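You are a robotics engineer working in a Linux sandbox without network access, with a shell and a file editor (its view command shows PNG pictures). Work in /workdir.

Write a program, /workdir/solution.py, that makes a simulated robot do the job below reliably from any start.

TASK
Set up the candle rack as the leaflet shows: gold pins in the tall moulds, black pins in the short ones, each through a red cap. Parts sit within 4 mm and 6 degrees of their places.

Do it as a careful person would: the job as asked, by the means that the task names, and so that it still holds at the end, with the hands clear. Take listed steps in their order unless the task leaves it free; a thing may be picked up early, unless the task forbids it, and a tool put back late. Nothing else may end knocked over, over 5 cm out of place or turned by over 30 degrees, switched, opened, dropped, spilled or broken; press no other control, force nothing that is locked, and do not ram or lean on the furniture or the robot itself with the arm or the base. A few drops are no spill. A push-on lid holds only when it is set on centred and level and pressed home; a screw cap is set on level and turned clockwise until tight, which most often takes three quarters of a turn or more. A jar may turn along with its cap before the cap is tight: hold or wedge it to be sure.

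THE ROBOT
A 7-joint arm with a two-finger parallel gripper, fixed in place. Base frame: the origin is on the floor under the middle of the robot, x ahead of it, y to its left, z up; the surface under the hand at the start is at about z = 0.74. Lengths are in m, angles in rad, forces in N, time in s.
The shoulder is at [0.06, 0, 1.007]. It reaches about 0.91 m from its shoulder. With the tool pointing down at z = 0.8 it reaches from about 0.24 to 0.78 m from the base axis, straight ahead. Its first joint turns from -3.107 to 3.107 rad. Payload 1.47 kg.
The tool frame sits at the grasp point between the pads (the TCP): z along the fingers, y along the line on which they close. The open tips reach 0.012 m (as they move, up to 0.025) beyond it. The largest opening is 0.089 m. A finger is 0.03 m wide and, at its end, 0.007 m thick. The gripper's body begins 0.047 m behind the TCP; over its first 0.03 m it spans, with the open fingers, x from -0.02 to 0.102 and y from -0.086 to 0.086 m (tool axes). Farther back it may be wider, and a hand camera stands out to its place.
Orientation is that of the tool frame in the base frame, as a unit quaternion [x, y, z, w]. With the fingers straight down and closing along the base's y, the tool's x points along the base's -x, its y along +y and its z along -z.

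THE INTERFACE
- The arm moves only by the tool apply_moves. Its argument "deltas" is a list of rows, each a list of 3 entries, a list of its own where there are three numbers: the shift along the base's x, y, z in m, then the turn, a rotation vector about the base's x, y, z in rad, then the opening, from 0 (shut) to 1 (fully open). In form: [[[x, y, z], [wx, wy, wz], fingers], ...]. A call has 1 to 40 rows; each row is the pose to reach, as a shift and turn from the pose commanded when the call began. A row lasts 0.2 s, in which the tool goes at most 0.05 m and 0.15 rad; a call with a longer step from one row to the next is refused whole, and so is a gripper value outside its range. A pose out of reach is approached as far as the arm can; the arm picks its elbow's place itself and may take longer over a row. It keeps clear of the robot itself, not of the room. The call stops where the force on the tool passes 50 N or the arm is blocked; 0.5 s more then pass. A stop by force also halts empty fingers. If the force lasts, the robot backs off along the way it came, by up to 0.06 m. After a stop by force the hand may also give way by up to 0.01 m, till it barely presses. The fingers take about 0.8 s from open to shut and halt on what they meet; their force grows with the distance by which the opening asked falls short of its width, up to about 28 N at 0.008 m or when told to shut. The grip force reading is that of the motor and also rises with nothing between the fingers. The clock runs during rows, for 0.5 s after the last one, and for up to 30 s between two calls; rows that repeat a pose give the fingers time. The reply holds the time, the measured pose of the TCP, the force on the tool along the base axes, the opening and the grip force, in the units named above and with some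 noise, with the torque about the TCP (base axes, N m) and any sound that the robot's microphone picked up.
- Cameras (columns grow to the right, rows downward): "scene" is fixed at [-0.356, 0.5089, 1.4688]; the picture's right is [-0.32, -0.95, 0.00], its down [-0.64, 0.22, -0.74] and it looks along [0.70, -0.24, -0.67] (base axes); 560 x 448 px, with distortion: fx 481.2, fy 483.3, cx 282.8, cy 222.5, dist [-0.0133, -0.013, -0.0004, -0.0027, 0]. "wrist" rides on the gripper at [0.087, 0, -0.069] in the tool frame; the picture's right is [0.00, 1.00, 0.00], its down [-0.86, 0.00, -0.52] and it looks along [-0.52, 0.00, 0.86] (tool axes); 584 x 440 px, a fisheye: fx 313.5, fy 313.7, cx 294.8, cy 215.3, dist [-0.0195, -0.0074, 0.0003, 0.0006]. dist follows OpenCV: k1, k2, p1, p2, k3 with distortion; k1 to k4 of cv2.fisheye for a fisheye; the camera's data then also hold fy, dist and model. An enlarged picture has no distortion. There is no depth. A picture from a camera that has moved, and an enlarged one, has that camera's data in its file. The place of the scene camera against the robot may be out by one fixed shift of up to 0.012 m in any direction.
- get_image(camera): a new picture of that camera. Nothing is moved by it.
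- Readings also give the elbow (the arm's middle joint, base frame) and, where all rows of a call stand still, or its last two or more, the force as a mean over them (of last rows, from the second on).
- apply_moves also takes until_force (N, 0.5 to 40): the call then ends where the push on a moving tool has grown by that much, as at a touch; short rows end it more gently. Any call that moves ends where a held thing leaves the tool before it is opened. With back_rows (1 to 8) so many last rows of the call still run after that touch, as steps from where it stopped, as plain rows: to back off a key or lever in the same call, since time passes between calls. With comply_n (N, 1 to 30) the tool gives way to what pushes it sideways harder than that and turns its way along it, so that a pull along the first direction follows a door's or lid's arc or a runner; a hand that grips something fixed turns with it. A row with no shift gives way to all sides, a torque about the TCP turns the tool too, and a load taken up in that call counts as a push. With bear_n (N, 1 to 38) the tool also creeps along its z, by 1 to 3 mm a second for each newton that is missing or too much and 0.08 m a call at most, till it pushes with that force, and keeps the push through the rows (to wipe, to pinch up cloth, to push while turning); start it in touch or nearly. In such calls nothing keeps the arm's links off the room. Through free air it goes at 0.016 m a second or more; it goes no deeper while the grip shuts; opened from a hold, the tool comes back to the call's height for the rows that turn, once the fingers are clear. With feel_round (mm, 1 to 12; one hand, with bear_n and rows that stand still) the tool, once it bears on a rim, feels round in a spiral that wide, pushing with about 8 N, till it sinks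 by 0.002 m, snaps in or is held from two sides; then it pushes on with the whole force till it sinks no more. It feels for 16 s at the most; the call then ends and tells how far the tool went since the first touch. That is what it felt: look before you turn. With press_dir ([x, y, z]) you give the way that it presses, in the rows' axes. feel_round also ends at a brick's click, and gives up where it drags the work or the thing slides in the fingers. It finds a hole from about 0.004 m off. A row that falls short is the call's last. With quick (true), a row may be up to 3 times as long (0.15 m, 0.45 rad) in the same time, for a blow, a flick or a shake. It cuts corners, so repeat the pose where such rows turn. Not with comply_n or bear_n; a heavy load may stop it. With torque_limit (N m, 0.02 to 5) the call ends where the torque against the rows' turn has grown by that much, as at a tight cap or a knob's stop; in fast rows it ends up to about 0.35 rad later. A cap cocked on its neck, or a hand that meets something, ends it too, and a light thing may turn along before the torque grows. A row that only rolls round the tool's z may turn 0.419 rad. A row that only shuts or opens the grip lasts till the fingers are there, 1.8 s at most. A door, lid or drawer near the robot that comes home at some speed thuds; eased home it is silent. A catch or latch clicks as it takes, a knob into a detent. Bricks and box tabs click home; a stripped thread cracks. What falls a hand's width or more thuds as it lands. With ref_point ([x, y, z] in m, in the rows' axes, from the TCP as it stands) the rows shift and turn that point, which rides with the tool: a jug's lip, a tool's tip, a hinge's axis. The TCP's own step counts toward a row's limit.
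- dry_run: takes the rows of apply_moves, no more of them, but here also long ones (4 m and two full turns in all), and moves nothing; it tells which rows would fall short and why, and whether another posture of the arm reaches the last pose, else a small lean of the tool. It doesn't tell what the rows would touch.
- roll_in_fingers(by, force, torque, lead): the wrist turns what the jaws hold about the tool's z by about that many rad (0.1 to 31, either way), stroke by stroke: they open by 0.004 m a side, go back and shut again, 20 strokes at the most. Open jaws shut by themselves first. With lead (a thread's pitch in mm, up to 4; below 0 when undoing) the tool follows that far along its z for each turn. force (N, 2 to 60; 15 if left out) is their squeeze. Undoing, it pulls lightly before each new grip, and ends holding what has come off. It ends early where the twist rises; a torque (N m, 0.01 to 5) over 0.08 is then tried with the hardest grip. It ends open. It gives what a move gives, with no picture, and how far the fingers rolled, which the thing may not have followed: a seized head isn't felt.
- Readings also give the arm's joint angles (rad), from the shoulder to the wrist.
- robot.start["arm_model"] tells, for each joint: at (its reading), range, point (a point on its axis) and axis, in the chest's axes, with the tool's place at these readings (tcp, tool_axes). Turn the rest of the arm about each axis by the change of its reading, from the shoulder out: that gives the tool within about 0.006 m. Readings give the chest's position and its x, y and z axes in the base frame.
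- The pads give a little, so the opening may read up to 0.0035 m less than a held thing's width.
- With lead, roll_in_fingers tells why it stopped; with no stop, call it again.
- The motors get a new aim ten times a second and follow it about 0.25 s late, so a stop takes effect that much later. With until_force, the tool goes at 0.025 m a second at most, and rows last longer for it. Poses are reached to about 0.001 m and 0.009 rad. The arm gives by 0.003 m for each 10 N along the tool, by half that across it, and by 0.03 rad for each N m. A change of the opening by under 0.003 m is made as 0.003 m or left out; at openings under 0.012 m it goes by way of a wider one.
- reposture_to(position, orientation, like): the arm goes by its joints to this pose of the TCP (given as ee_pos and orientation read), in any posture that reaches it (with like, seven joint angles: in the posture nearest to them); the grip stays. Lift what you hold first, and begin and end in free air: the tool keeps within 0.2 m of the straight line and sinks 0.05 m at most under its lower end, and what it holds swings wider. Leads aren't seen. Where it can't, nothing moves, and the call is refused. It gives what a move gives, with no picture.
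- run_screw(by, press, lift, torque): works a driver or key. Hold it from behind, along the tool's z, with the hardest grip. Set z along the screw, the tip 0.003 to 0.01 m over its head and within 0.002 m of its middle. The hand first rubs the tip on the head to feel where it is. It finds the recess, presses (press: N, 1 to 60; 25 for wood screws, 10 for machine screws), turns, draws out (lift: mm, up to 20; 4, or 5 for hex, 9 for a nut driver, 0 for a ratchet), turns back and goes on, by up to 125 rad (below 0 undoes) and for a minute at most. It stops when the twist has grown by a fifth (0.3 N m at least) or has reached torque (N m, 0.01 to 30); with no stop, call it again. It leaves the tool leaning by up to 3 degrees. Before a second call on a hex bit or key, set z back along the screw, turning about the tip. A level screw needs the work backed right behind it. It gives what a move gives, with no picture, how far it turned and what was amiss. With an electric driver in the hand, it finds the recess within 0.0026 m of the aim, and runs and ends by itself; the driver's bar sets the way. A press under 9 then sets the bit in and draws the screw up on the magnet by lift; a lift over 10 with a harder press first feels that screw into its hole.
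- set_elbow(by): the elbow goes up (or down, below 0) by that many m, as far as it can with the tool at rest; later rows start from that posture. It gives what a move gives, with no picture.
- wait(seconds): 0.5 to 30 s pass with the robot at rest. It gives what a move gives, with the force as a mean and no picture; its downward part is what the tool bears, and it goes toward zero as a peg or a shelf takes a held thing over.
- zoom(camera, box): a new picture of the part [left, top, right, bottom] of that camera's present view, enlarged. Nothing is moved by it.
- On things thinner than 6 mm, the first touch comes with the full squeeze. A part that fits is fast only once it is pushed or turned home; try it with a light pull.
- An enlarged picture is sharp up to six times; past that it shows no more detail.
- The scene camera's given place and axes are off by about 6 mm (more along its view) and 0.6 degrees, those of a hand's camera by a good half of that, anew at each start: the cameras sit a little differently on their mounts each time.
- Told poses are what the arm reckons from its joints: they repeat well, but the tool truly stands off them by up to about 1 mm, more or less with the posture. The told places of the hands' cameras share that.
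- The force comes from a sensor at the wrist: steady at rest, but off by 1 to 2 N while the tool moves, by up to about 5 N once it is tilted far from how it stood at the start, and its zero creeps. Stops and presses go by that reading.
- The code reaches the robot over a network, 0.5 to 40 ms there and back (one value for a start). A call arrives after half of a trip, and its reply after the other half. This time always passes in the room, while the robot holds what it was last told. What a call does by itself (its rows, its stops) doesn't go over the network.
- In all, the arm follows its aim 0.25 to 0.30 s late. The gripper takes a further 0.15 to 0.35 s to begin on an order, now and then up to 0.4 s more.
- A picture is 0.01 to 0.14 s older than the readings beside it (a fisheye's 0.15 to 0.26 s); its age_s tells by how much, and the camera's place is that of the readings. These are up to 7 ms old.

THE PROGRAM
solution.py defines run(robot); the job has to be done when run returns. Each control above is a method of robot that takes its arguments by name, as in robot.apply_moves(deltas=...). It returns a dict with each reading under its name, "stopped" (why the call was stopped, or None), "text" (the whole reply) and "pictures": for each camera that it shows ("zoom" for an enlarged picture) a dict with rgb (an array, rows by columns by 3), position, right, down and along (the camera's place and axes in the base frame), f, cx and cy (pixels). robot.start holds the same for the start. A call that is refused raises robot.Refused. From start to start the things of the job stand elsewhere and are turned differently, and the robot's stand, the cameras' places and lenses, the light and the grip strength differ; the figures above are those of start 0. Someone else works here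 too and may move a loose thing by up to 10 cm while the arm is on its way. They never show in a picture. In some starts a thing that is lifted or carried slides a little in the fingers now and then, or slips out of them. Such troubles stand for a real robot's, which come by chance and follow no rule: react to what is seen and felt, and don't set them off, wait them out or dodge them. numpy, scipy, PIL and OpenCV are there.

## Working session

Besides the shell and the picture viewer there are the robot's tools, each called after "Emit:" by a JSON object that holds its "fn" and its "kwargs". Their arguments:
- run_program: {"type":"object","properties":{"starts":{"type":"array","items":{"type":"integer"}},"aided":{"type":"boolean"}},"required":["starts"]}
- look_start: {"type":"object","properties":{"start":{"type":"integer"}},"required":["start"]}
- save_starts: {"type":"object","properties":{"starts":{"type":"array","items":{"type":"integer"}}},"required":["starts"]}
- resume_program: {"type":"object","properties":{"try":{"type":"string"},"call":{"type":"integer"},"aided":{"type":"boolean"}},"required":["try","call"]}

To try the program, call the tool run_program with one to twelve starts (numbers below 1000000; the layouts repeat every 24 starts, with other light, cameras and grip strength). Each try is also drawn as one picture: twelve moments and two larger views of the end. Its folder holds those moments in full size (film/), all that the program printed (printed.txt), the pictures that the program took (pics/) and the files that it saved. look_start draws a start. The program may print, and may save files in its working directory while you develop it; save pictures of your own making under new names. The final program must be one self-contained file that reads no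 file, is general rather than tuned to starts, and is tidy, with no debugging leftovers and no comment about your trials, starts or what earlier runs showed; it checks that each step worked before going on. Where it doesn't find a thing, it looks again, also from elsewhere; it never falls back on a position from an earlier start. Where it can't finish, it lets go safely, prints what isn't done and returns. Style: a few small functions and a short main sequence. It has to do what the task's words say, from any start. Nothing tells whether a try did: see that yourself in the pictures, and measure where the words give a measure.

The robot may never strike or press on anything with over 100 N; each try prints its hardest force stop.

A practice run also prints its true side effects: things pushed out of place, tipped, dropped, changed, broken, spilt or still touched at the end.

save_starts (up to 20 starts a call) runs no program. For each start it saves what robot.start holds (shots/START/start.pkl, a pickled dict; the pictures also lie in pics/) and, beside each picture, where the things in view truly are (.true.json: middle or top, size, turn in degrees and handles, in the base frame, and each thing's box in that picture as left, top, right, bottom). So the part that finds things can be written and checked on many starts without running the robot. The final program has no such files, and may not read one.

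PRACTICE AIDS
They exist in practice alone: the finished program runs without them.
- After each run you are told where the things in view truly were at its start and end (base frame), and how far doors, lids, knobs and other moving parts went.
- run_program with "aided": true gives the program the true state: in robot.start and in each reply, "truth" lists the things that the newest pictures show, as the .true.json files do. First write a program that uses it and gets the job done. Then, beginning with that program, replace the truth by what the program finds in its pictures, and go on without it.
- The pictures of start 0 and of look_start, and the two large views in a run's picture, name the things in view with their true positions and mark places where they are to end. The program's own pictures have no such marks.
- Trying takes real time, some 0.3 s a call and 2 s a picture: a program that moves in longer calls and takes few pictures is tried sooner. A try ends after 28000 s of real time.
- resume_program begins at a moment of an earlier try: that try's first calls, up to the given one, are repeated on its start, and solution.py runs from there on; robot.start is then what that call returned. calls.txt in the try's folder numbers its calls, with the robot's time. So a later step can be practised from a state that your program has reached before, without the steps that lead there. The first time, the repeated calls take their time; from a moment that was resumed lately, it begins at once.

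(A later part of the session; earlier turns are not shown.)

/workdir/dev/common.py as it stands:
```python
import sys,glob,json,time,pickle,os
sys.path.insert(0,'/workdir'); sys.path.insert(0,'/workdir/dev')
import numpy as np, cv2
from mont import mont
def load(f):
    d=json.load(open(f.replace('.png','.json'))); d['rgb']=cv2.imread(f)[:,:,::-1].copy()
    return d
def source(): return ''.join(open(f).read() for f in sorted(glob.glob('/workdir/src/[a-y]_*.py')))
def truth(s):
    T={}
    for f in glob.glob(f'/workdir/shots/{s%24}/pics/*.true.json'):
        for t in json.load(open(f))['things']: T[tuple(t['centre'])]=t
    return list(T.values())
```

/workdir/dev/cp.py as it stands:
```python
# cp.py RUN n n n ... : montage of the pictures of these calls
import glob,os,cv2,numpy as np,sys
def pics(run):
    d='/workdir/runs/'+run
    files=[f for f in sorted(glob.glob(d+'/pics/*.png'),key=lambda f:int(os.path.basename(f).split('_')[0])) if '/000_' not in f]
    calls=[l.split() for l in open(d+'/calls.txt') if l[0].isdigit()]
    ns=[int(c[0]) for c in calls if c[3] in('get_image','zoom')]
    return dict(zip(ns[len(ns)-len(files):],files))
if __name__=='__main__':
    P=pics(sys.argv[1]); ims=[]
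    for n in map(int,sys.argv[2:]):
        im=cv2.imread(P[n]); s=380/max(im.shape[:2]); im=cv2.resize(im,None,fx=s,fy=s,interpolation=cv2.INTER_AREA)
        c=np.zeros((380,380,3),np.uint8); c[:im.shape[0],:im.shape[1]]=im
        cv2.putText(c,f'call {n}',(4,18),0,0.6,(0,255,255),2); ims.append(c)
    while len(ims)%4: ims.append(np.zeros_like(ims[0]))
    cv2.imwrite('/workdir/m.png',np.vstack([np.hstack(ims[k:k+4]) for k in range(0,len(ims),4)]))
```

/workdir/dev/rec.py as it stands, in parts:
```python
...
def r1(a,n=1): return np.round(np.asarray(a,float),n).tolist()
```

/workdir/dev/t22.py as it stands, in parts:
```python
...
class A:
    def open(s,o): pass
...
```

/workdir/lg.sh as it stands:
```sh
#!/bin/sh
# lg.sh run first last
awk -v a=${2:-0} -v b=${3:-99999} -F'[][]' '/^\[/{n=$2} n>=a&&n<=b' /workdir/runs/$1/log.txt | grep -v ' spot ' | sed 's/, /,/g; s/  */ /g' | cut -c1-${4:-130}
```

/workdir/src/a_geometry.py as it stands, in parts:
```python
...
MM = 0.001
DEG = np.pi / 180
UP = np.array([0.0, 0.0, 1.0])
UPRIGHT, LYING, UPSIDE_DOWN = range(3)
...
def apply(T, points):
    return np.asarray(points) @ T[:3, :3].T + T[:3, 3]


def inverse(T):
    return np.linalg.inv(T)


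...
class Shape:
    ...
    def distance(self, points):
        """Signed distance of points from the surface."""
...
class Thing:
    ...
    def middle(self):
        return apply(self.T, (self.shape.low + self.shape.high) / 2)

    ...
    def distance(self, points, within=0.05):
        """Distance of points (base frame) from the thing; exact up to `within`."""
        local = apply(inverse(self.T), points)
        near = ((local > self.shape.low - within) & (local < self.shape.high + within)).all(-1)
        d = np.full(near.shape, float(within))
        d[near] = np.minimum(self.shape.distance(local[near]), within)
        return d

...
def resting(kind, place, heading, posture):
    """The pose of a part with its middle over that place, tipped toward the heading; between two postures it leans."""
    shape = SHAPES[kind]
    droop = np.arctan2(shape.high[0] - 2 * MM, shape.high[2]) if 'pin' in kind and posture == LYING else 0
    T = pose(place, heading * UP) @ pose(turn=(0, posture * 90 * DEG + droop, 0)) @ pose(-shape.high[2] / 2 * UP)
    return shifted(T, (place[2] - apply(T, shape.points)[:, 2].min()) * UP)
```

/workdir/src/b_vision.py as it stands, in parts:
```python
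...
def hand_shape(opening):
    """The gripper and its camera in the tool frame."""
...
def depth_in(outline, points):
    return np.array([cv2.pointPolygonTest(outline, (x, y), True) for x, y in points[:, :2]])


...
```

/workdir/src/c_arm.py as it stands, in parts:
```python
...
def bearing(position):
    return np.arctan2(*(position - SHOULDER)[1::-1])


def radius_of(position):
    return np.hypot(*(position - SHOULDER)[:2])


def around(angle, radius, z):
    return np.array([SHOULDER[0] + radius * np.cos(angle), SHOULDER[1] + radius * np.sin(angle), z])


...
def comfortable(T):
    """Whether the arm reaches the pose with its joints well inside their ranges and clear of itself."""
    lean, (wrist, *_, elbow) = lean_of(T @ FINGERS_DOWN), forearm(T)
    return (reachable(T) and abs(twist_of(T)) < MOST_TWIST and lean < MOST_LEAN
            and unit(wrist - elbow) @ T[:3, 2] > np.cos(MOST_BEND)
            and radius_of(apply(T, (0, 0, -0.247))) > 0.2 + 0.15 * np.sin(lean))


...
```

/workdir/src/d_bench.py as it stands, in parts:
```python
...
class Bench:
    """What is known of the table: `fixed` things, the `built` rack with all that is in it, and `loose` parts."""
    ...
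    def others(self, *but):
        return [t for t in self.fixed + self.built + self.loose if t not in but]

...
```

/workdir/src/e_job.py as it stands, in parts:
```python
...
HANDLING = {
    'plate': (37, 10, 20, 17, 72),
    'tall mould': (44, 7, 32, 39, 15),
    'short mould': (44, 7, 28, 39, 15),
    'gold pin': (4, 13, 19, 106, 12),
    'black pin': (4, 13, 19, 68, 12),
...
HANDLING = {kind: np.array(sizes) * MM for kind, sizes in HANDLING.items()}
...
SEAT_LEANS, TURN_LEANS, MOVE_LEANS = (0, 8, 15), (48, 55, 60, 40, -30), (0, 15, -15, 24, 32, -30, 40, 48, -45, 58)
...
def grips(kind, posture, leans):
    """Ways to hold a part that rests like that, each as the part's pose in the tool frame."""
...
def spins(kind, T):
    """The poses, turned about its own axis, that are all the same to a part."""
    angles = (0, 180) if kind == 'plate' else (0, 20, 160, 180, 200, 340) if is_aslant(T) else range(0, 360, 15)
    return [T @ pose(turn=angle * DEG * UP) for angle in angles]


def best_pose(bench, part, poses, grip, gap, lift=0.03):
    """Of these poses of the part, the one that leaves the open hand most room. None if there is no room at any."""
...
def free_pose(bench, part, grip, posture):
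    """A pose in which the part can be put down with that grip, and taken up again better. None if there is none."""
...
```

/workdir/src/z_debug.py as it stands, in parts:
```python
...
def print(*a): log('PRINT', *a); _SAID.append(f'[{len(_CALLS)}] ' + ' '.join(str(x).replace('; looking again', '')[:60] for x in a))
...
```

View /workdir/m2.png

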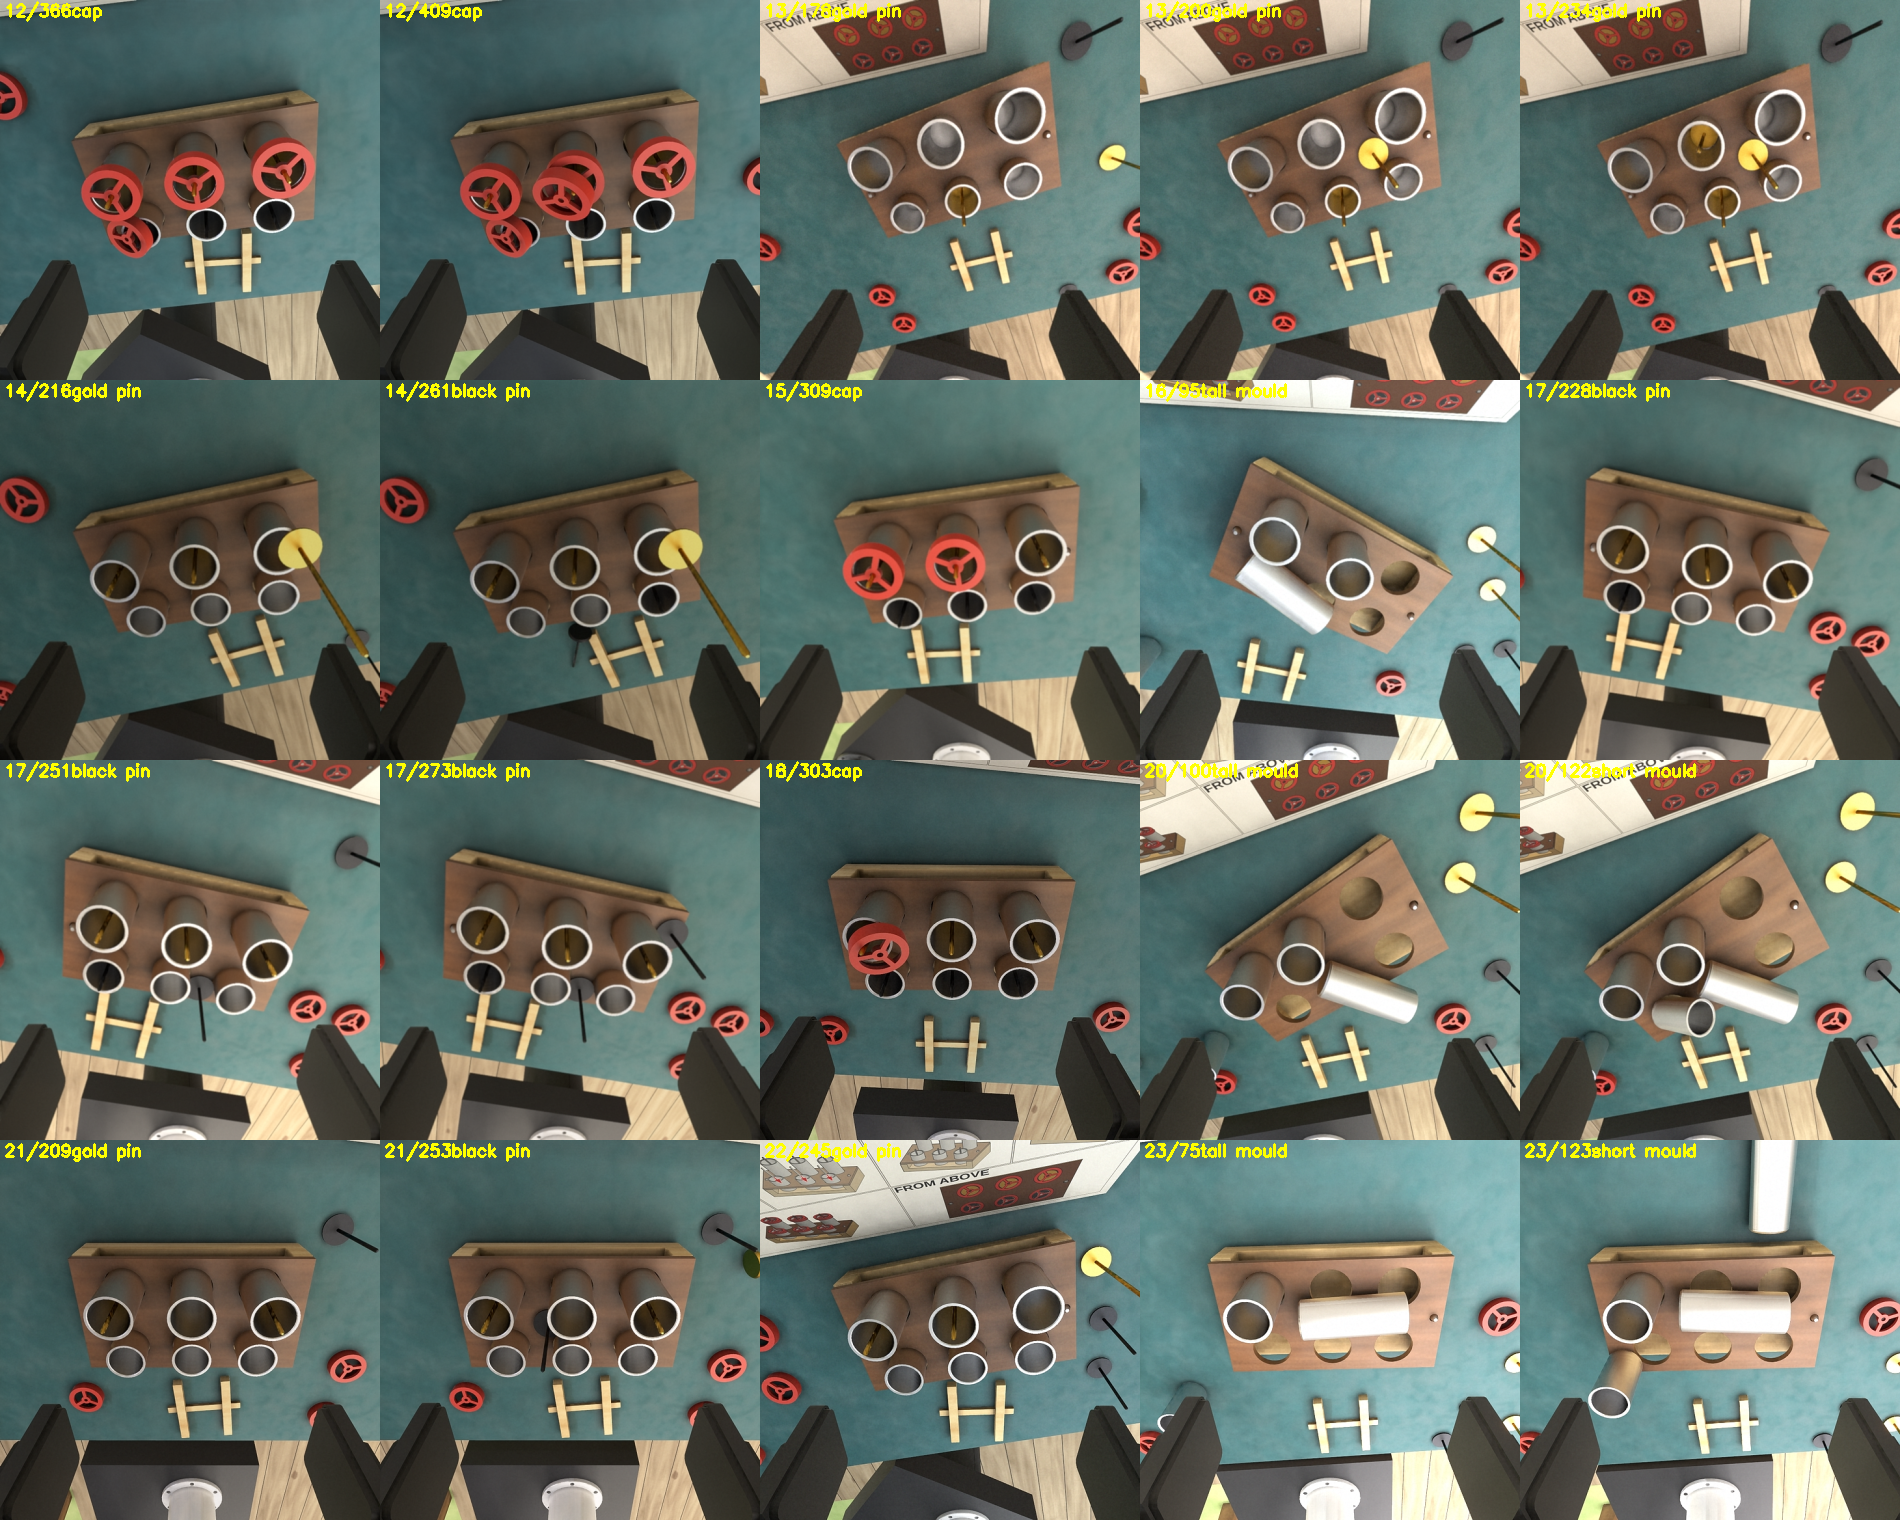

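View /workdir/m.png

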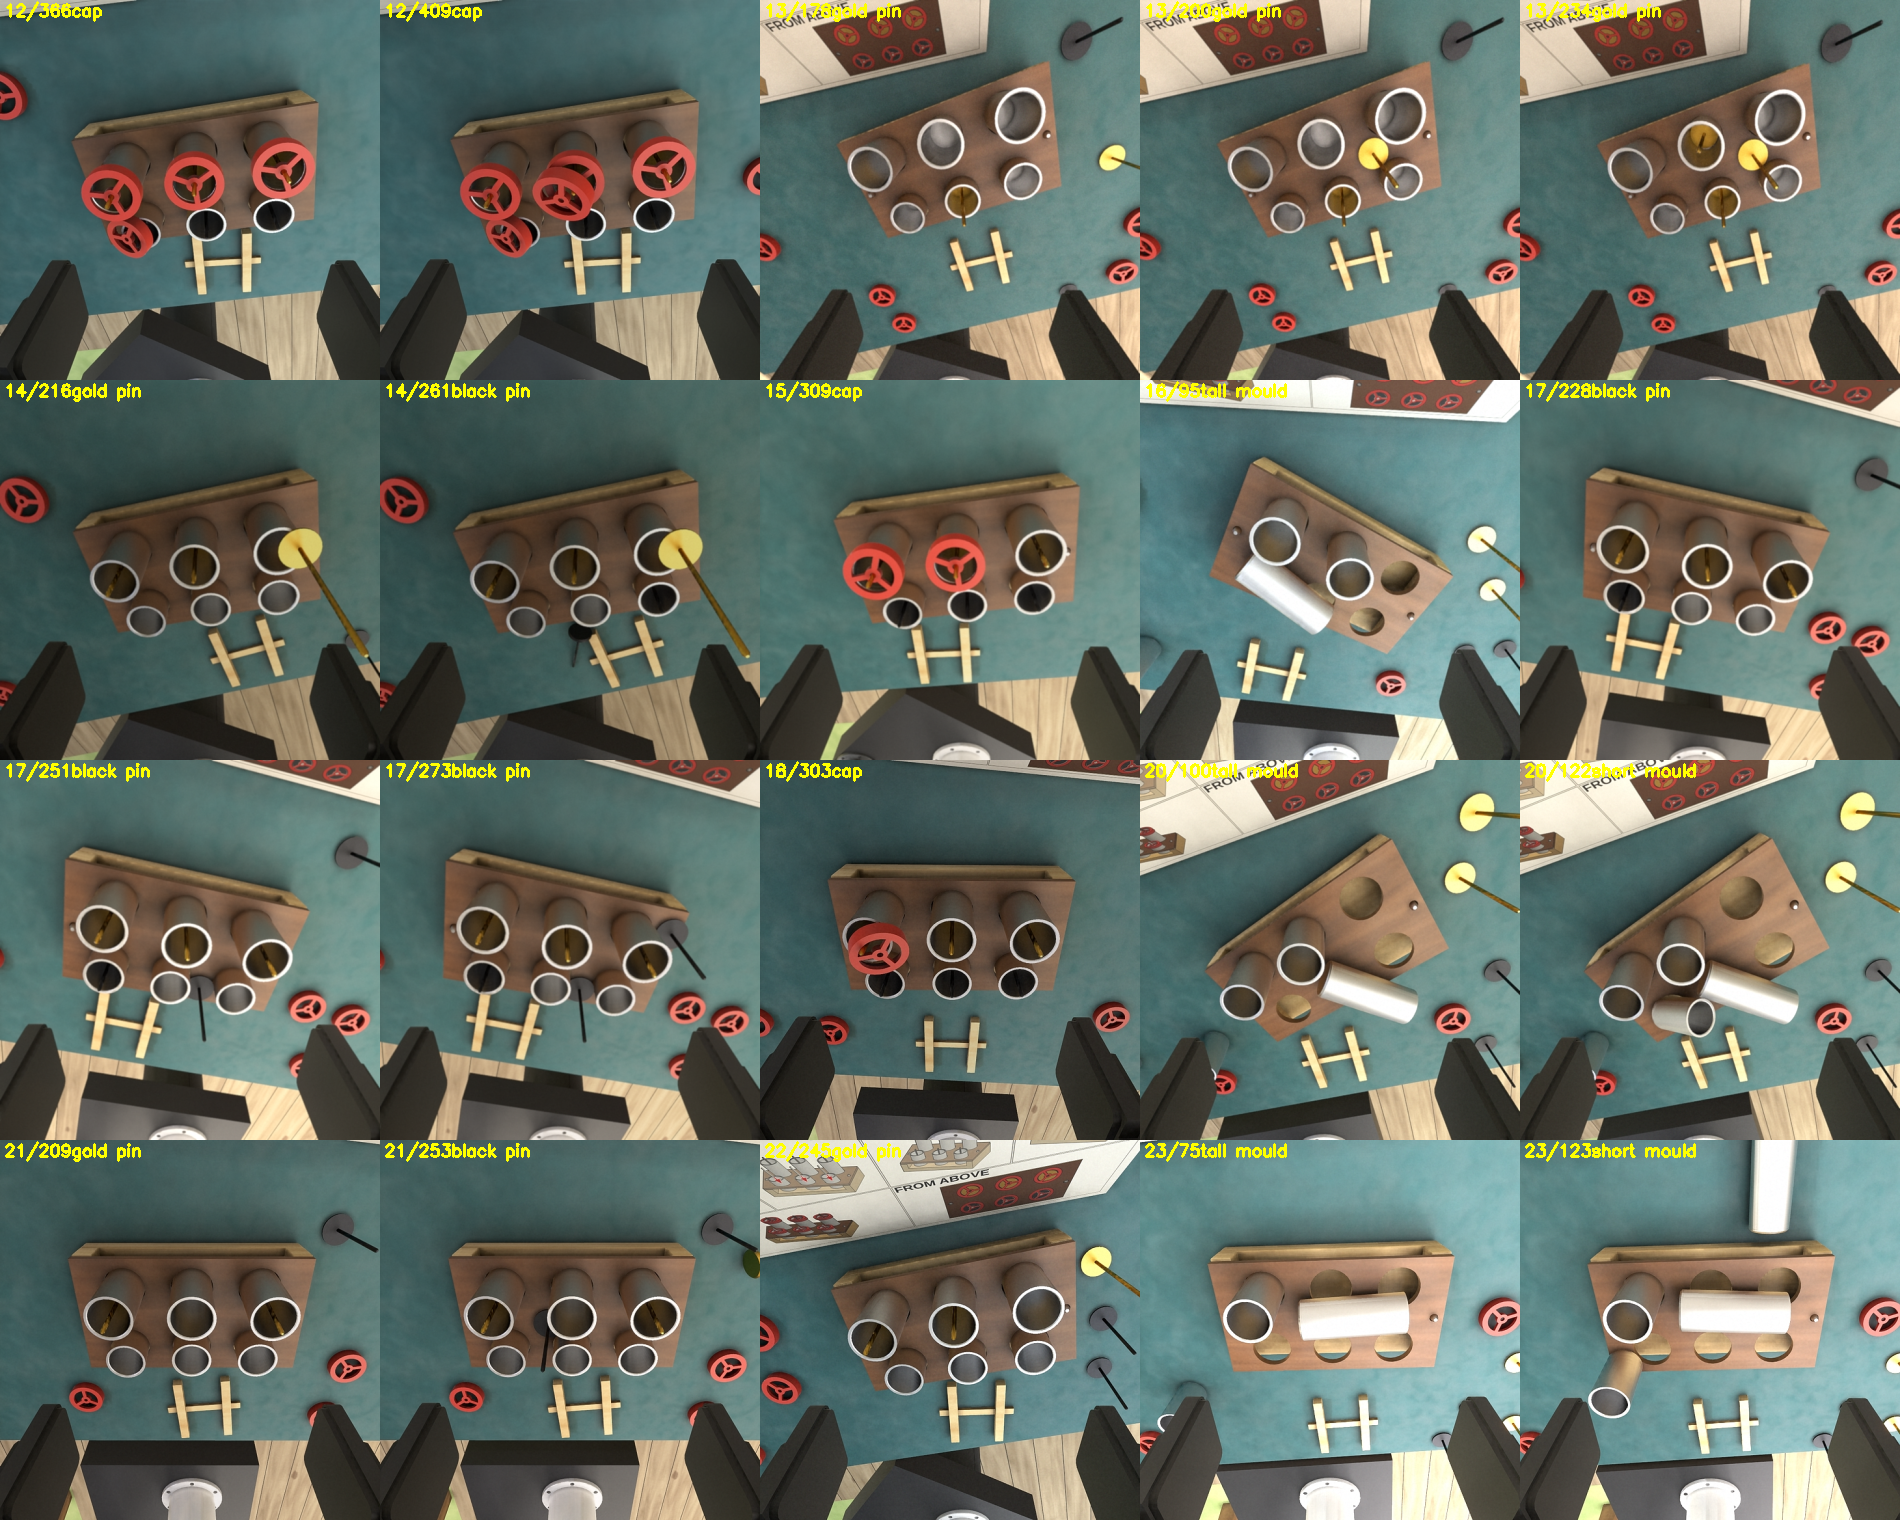

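```bash
cd /workdir; sed -i 's/        im=cv2.imread(P\[n\]); s=/        n=min(P,key=lambda k:abs(k-n)); im=cv2.imread(P[n]); s=/' dev/cp.py; python3 dev/cp.py 031_start21 177 180 183 187 217 253 275 401 && cp m.png m2.png;  python3 dev/cp.py 031_start18 132 135 138 170 177 180 183 187; python3 -c "
import cv2,numpy as np
cv2.imwrite('m.png',np.vstack([cv2.imread('m2.png'),cv2.imread('m.png')]))"
```

```text
(no output)
```

View /workdir/m.png

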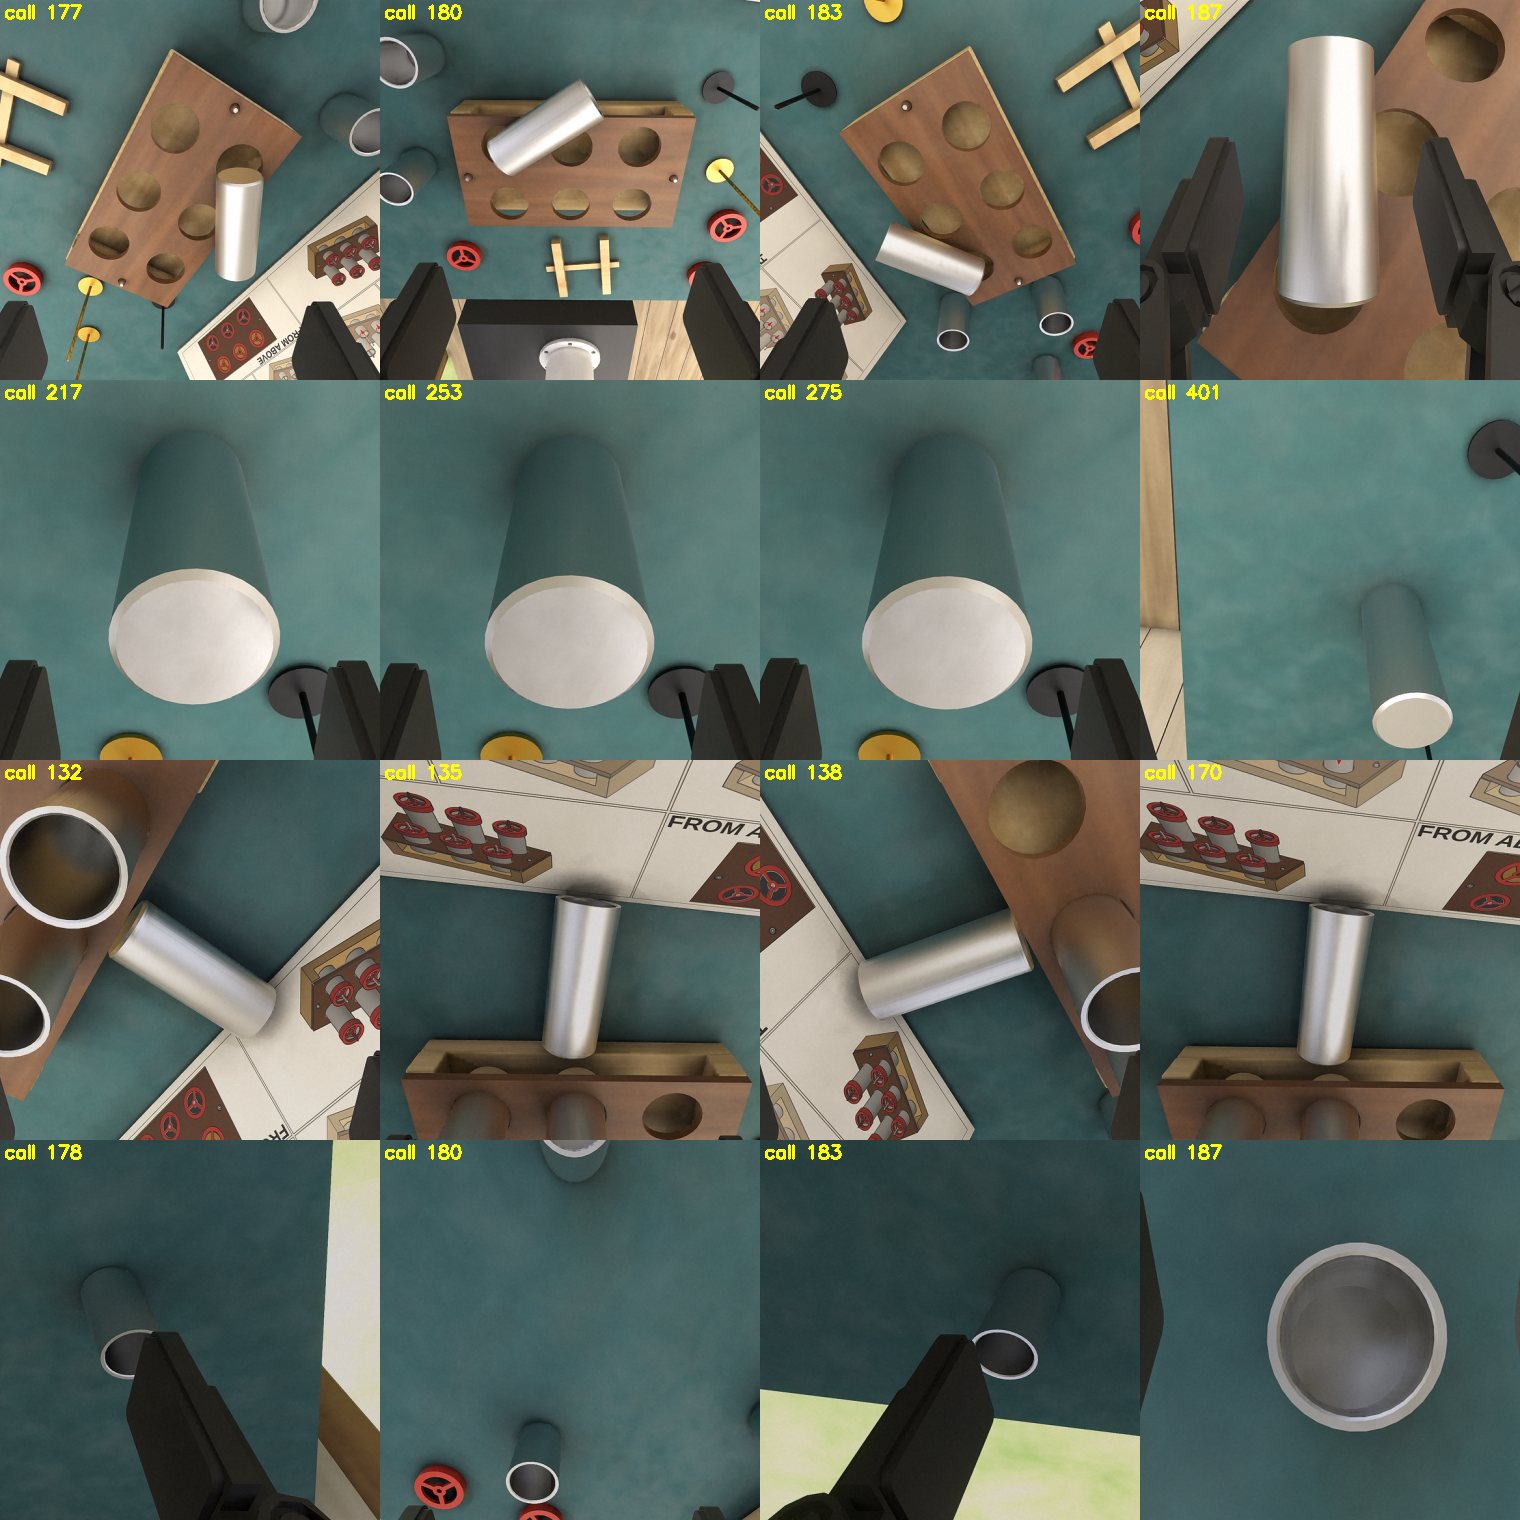

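```bash
cd /workdir; ./lg.sh 031_start17 564 9999 150 | grep -E 'PRINT|ROOM|DROP|Traceback|surveyed|PICK|L_recognise.*q0\.([5-9]|4[5-9])' | head -50; ./lg.sh 031_start14 614 632 170
```

```text
[600] fit L_recognise black pin q0.62 m80 d [-0.9,-1.3,2.8] [-2.1,1.0,-0.0] at [401.4,99.7,749.7] axis [-0.97,0.13,-0.19] 
[662] fit L_recognise black pin q0.47 m17 d [7.9,0.3,3.3] [0.3,-7.8,0.0] at [535.1,-7.0,746.0] axis [1.0,0.03,-0.01] rival black pin m-32
[662] surveyed; missing [] [('black pin',1),('black pin',1)]
[662] PICK black pin at [401.4,99.7,749.7] axis [-0.97,0.13,-0.19] r 0.356
[670] PRINT a finger met something at the black pin
[698] fit L_recognise black pin q0.67 m100 d [0.0,-2.9,0.2] [-3.2,0.8,-0.0] at [401.4,100.8,749.4] axis [-0.98,0.12,-0.18] 
[781] fit L_recognise black pin q0.64 m87 d [0.2,0.7,0.8] [-3.2,1.0,-0.0] at [401.3,100.9,749.0] axis [-0.98,0.12,-0.19] 
[861] fit L_recognise black pin q0.64 m90 d [-0.2,-3.1,0.1] [-3.2,0.6,-0.0] at [401.3,100.9,749.8] axis [-0.98,0.12,-0.18] 
[931] fit L_recognise black pin q0.70 m98 d [1.0,-0.1,1.7] [-0.1,-0.2,-0.0] at [563.2,93.3,850.6] rival black pin m-14
[931] surveyed; missing [] [('black pin',1)]
[931] PICK black pin at [563.2,93.3,850.6] r 0.512
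[947] PICK black pin at [401.3,100.9,749.8] axis [-0.98,0.12,-0.18] r 0.356
[954] PRINT a finger met something at the black pin
[981] fit L_recognise black pin q0.62 m80 d [0.7,0.4,-0.7] [-3.3,0.2,-0.0] at [401.9,100.9,749.4] axis [-0.98,0.11,-0.17] 
[981] surveyed; missing [] [('black pin',1)]
[981] PICK black pin at [401.9,100.9,749.4] axis [-0.98,0.11,-0.17] r 0.356
[987] PRINT a finger met something at the black pin
[1024] fit L_recognise black pin q0.65 m92 d [0.1,-2.6,1.3] [-3.2,0.8,-0.0] at [401.5,100.8,749.2] axis [-0.98,0.11,-0.18] rival black pin m-65
[1024] surveyed; missing [] [('black pin',1)]
[1024] PICK black pin at [401.5,100.8,749.2] axis [-0.98,0.11,-0.18] r 0.356
[1038] PICK black pin at [625.1,-130.5,750.1] axis [-0.96,0.22,-0.17] r 0.58
[1050] PICK black pin at [625.1,-130.5,785.7] r 0.58
[1067] PICK cap at [354.1,-155.7,746.2] r 0.333
[1075] DROP cap row 34 of 41 [-22.0,28.0,197.0]
[1076] PRINT dropped cap
[1227] surveyed; missing [] [('cap',1)]
[1227] PICK cap at [474.6,-99.7,746.2] r 0.426
[1242] PICK cap at [466.5,-177.3,746.2] r 0.443
[1257] PICK cap at [448.7,372.0,746.2] r 0.538
[1275] PICK cap at [366.5,442.3,746.2] r 0.538
[1292] PICK cap at [515.5,495.1,746.2] r 0.673
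[1307] PICK cap at [344.4,151.7,765.4] axis [-0.15,-0.92,0.37] r 0.322
[1311] PRINT the cap is not where it was
[1457] surveyed; missing [] [('cap',1)]
[1457] PICK cap at [344.5,152.0,766.5] axis [-0.15,-0.92,0.37] r 0.323
[1462] PRINT the cap is not where it was
[1597] surveyed; missing [] [('cap',1)]
[1597] PICK cap at [344.7,152.1,767.2] axis [-0.15,-0.92,0.37] r 0.323
[1602] PRINT the cap is not where it was
[1796] fit L_recognise cap q0.58 m95 d [1.6,-1.3,-0.7] [0.3,0.0,0.0] at [552.0,156.4,809.9] axis [-0.0,-0.0,-1.0] rival cap m6
[1796] surveyed; missing [] [('cap',2)]
[1796] ROOM cap at [552.0,156.4,809.9] axis [-0.0,-0.0,-1.0] r 0.516
[1797] PRINT the hand has no room at the cap
[2001] fit L_recognise cap q0.59 m102 d [1.6,-1.3,-0.8] [-0.1,-0.1,0.0] at [551.9,156.2,810.0] axis [0.0,0.0,-1.0] rival cap m10
[2001] surveyed; missing [] [('cap',2)]
[2001] ROOM cap at [551.9,156.2,810.0] axis [0.0,0.0,-1.0] r 0.516
[2002] PRINT the hand has no room at the cap
[2194] fit L_recognise cap q0.58 m93 d [0.5,0.3,-0.9] [0.2,-0.1,0.0] at [552.0,156.4,810.2] axis [0.0,-0.0,-1.0] rival cap m13
[2194] surveyed; missing [] [('cap',2)]
[2194] ROOM cap at [552.0,156.4,810.2] axis [0.0,-0.0,-1.0] r 0.516
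[614] fit L_recognise cap q0.00 m0 d [-0.0,0.0,0.0] [0.0,0.0,0.0] at [527.2,332.9,773.1] 
[614] fit L_recognise cap q0.70 m112 d [-0.7,-0.2,0.6] [4.9,0.3,-0.1] at [591.2,216.1,830.3] axis [-0.97,0.26,-0.01] rival cap m59
[614] surveyed; missing [] [('cap',1)]
[614] PICK cap at [847.1,146.8,746.5] r 0.801
[618] fit L_eye_part cap q0.89 m89 d [-0.9,-0.0,-0.5] [0.0,0.0,0.0] at [846.2,146.5,746.0] rival cap m-16
[619] bring 1 calls err [0.02,-0.07,-0.2] [0.1,0.1,0.1]
[620] lower 14.7 free moved [0.3,-0.3,-14.9] F [0.1,0.3,0.6] w 0.066
[621] held twist 4 lean 24 w 0.0516 to [716.0,69.0] posture 0 twist -6 lean 24
[623] lower 33.0 hit moved [0.3,0.0,-20.2] F [0.0,0.4,1.4] w 0.0516
[625] PICK cap at [716.4,69.0,746.5] r 0.66
[627] set_elbow [0.36,0.77,-0.44,1.12,0.31,1.32,-0.04] -> [0.23,0.74,-0.21,1.12,0.15,1.3,0.03]
[630] fit L_eye_part cap q0.00 m-73 d [0.0,0.0,0.0] [0.0,0.0,0.0] at [728.4,66.0,746.5] rival cap m-100
[630] PRINT the cap is not where it was
[632] SURVEY
```

```bash
cd /workdir/dev; cat > t29.py <<'E'
from rec import *
S=pickle.load(open('/workdir/runs/031_start21/states.pkl','rb'))[260]
b=Bench.__new__(Bench); b.table,b.sector,b.mat=S['table'],S['sector'],S['mat']
for g in('fixed','built','loose'): setattr(b,g,[Thing(k,T) for k,T in S[g]])
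part=b.loose[S['part']]
for kind in ('tall mould','short mould','cap','gold pin','black pin'):
  p=Thing(kind,resting(kind,np.array([*part.middle[:2],b.table]),0,UPSIDE_DOWN)); b.loose[S['part']]=p
  for lean in TURN_LEANS:
    for grip in grips(kind,UPSIDE_DOWN,[lean]):
        T=best_pose(b,p,spins(kind,p.T),grip,7*MM,.05)
        goal=free_pose(b,p,grip,LYING)
        skin=hand_shape(HANDLING[kind][0]).skin()
        low=max((apply(R@inverse(grip),skin)[:,2]+.1*skin[:,2]).min() for R in spins(kind,resting(kind,np.zeros(3),0,LYING)))
        print(kind,lean,T is not None,goal is not None,r1(low/MM))
E
python3 t29.py
```

```text
tall mould 48 True False -2.6
tall mould 55 True False 8.6
tall mould 60 True False 10.3
tall mould 40 True False -20.2
tall mould -30 True False 4.8
short mould 48 True False -2.6
short mould 55 True False 8.6
short mould 60 True False 10.3
short mould 40 True False -20.2
short mould -30 True True 4.8
cap 48 True False 0.6
cap 55 True False 12.5
cap 60 True True 14.2
cap 40 True False -16.9
cap -30 True True 8.7
```

```bash
cd /workdir/dev; cat > t30.py <<'E'
from rec import *
S=pickle.load(open('/workdir/runs/031_start21/states.pkl','rb'))[260]
b=Bench.__new__(Bench); b.table,b.sector,b.mat=S['table'],S['sector'],S['mat']
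for g in('fixed','built','loose'): setattr(b,g,[Thing(k,T) for k,T in S[g]])
part=b.loose[S['part']]; kind=part.kind
def spots(self,part):
        angles, radii = np.arange(*self.sector, 2 * DEG), np.arange(0.38, 0.67, 0.02)
        spots = np.array([around(angle, radius, self.table) for angle in angles for radius in radii])
        room = np.min([t.distance(spots + 3 * MM * UP, 0.12) for t in self.others(part)], axis=0)
        worth = np.minimum(room, depth_in(self.mat, spots) - 0.04) - 0.05 * np.linalg.norm(spots - part.middle, axis=1)
        for _ in range(40):
            k=worth.argmax(); best = spots[k]; w=worth[k]
            worth[np.linalg.norm(spots - best, axis=1) < 0.05] = -1
            yield best,room[k],w
for n,(place,room,w) in enumerate(spots(b,part)):
    out=[]
    for lean in (55,60,-30):
        grip=next(grips(kind,UPSIDE_DOWN,[lean]))
        poses=[resting(kind,place,h,LYING) for h in bearing(place)+np.arange(120,241,30)*DEG]
        allp=[T for r in poses for T in spins(kind,r)]
        nc=sum(comfortable(T@inverse(grip)) for T in allp)
        T=best_pose(b,part,allp,grip,7*MM)
        out.append((lean,nc,T is not None and (r1(Thing(kind,T).room(b.others(part))/MM,0), best_pose(b,part,spins(kind,T),next(grips(kind,LYING,TURN_LEANS)),7*MM) is not None)))
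    print(n,r1(place[:2]/MM,0),'r%.2f room %.3f w %.3f'%(radius_of(place),room,w),out)
E
python3 t30.py; cd ..; python3 dev/cp.py 031_start14 618 626 628 630 614 611 608 650
```

```text
0 [502.0, -490.0] r0.66 room 0.114 w 0.110 [(55, np.int64(0), False), (60, np.int64(2), False), (-30, np.int64(0), False)]
1 [506.0, -431.0] r0.62 room 0.099 w 0.094 [(55, np.int64(2), False), (60, np.int64(2), False), (-30, np.int64(0), False)]
2 [643.0, 310.0] r0.66 room 0.120 w 0.079 [(55, np.int64(0), False), (60, np.int64(2), False), (-30, np.int64(0), False)]
3 [632.0, -330.0] r0.66 room 0.086 w 0.075 [(55, np.int64(0), False), (60, np.int64(2), False), (-30, np.int64(0), False)]
4 [436.0, -518.0] r0.64 room 0.073 w 0.069 [(55, np.int64(2), False), (60, np.int64(2), False), (-30, np.int64(0), False)]
5 [549.0, -382.0] r0.62 room 0.067 w 0.060 [(55, np.int64(2), False), (60, np.int64(2), False), (-30, np.int64(0), False)]
6 [370.0, -537.0] r0.62 room 0.070 w 0.059 [(55, np.int64(2), False), (60, np.int64(2), False), (-30, np.int64(0), False)]
7 [590.0, 282.0] r0.60 room 0.096 w 0.057 [(55, np.int64(2), False), (60, np.int64(4), (46.0, False)), (-30, np.int64(0), False)]
8 [617.0, -272.0] r0.62 room 0.068 w 0.055 [(55, np.int64(2), False), (60, np.int64(2), False), (-30, np.int64(0), False)]
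9 [448.0, -431.0] r0.58 room 0.057 w 0.052 [(55, np.int64(4), (2.0, False)), (60, np.int64(6), (2.0, False)), (-30, np.int64(0), False)]
10 [387.0, 294.0] r0.44 room 0.091 w 0.051 [(55, np.int64(15), (33.0, False)), (60, np.int64(15), (33.0, False)), (-30, np.int64(0), False)]
11 [476.0, -375.0] r0.56 room 0.057 w 0.051 [(55, np.int64(4), (21.0, False)), (60, np.int64(6), (21.0, False)), (-30, np.int64(0), False)]
12 [607.0, 369.0] r0.66 room 0.093 w 0.050 [(55, np.int64(0), False), (60, np.int64(2), False), (-30, np.int64(0), False)]
13 [341.0, -312.0] r0.42 room 0.056 w 0.044 [(55, np.int64(15), (12.0, True)), (60, np.int64(15), (12.0, True)), (-30, np.int64(2), False)]
14 [465.0, -294.0] r0.50 room 0.050 w 0.040 [(55, np.int64(8), (2.0, False)), (60, np.int64(13), (2.0, False)), (-30, np.int64(0), False)]
15 [535.0, 458.0] r0.66 room 0.085 w 0.038 [(55, np.int64(0), False), (60, np.int64(2), False), (-30, np.int64(0), False)]
16 [323.0, -494.0] r0.56 room 0.052 w 0.037 [(55, np.int64(4), (-1.0, False)), (60, np.int64(6), (-1.0, False)), (-30, np.int64(0), False)]
17 [432.0, 270.0] r0.46 room 0.073 w 0.035 [(55, np.int64(13), (16.0, False)), (60, np.int64(15), (15.0, False)), (-30, np.int64(0), False)]
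18 [572.0, -228.0] r0.56 room 0.046 w 0.033 [(55, np.int64(4), False), (60, np.int64(6), False), (-30, np.int64(0), False)]
19 [356.0, -378.0] r0.48 room 0.041 w 0.031 [(55, np.int64(11), (-0.0, True)), (60, np.int64(15), (-0.0, True)), (-30, np.int64(0), False)]
20 [672.0, 247.0] r0.66 room 0.069 w 0.031 [(55, np.int64(0), False), (60, np.int64(2), False), (-30, np.int64(0), False)]
21 [654.0, 84.0] r0.60 room 0.060 w 0.030 [(55, np.int64(2), False), (60, np.int64(4), False), (-30, np.int64(0), False)]
22 [416.0, 223.0] r0.42 room 0.065 w 0.029 [(55, np.int64(15), (29.0, False)), (60, np.int64(15), (8.0, False)), (-30, np.int64(2), (29.0, False))]
23 [640.0, -20.0] r0.58 room 0.053 w 0.028 [(55, np.int64(4), False), (60, np.int64(6), False), (-30, np.int64(0), False)]
24 [393.0, 345.0] r0.48 room 0.070 w 0.028 [(55, np.int64(11), (13.0, True)), (60, np.int64(15), (13.0, True)), (-30, np.int64(0), False)]
25 [407.0, -155.0] r0.38 room 0.045 w 0.027 [(55, np.int64(15), False), (60, np.int64(15), False), (-30, np.int64(2), False)]
26 [647.0, -125.0] r0.60 room 0.047 w 0.027 [(55, np.int64(2), False), (60, np.int64(4), False), (-30, np.int64(0), False)]
27 [394.0, 398.0] r0.52 room 0.070 w 0.025 [(55, np.int64(6), (22.0, True)), (60, np.int64(8), (22.0, True)), (-30, np.int64(0), False)]
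28 [643.0, -212.0] r0.62 room 0.041 w 0.025 [(55, np.int64(2), False), (60, np.int64(2), False), (-30, np.int64(0), False)]
29 [312.0, -566.0] r0.62 room 0.115 w 0.024 [(55, np.int64(2), False), (60, np.int64(2), False), (-30, np.int64(0), False)]
30 [412.0, -296.0] r0.46 room 0.035 w 0.024 [(55, np.int64(13), False), (60, np.int64(15), False), (-30, np.int64(0), False)]
31 [325.0, -424.0] r0.50 room 0.032 w 0.022 [(55, np.int64(8), (-1.0, True)), (60, np.int64(13), (-1.0, True)), (-30, np.int64(0), False)]
32 [333.0, 264.0] r0.38 room 0.068 w 0.021 [(55, np.int64(15), (10.0, False)), (60, np.int64(15), (26.0, False)), (-30, np.int64(2), (12.0, True))]
33 [519.0, -244.0] r0.52 room 0.033 w 0.020 [(55, np.int64(6), False), (60, np.int64(8), False), (-30, np.int64(0), False)]
34 [549.0, -178.0] r0.52 room 0.035 w 0.019 [(55, np.int64(6), False), (60, np.int64(8), (-6.0, False)), (-30, np.int64(0), False)]
35 [346.0, 458.0] r0.54 room 0.066 w 0.018 [(55, np.int64(6), (43.0, True)), (60, np.int64(8), (43.0, True)), (-30, np.int64(0), False)]
36 [342.0, 530.0] r0.60 room 0.078 w 0.016 [(55, np.int64(2), False), (60, np.int64(4), (21.0, False)), (-30, np.int64(0), False)]
37 [579.0, 210.0] r0.56 room 0.051 w 0.016 [(55, np.int64(4), (19.0, False)), (60, np.int64(6), (19.0, False)), (-30, np.int64(0), False)]
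38 [458.0, -230.0] r0.46 room 0.028 w 0.014 [(55, np.int64(13), False), (60, np.int64(15), False), (-30, np.int64(0), False)]
39 [351.0, -244.0] r0.38 room 0.029 w 0.014 [(55, np.int64(15), False), (60, np.int64(15), False), (-30, np.int64(2), False)]
```

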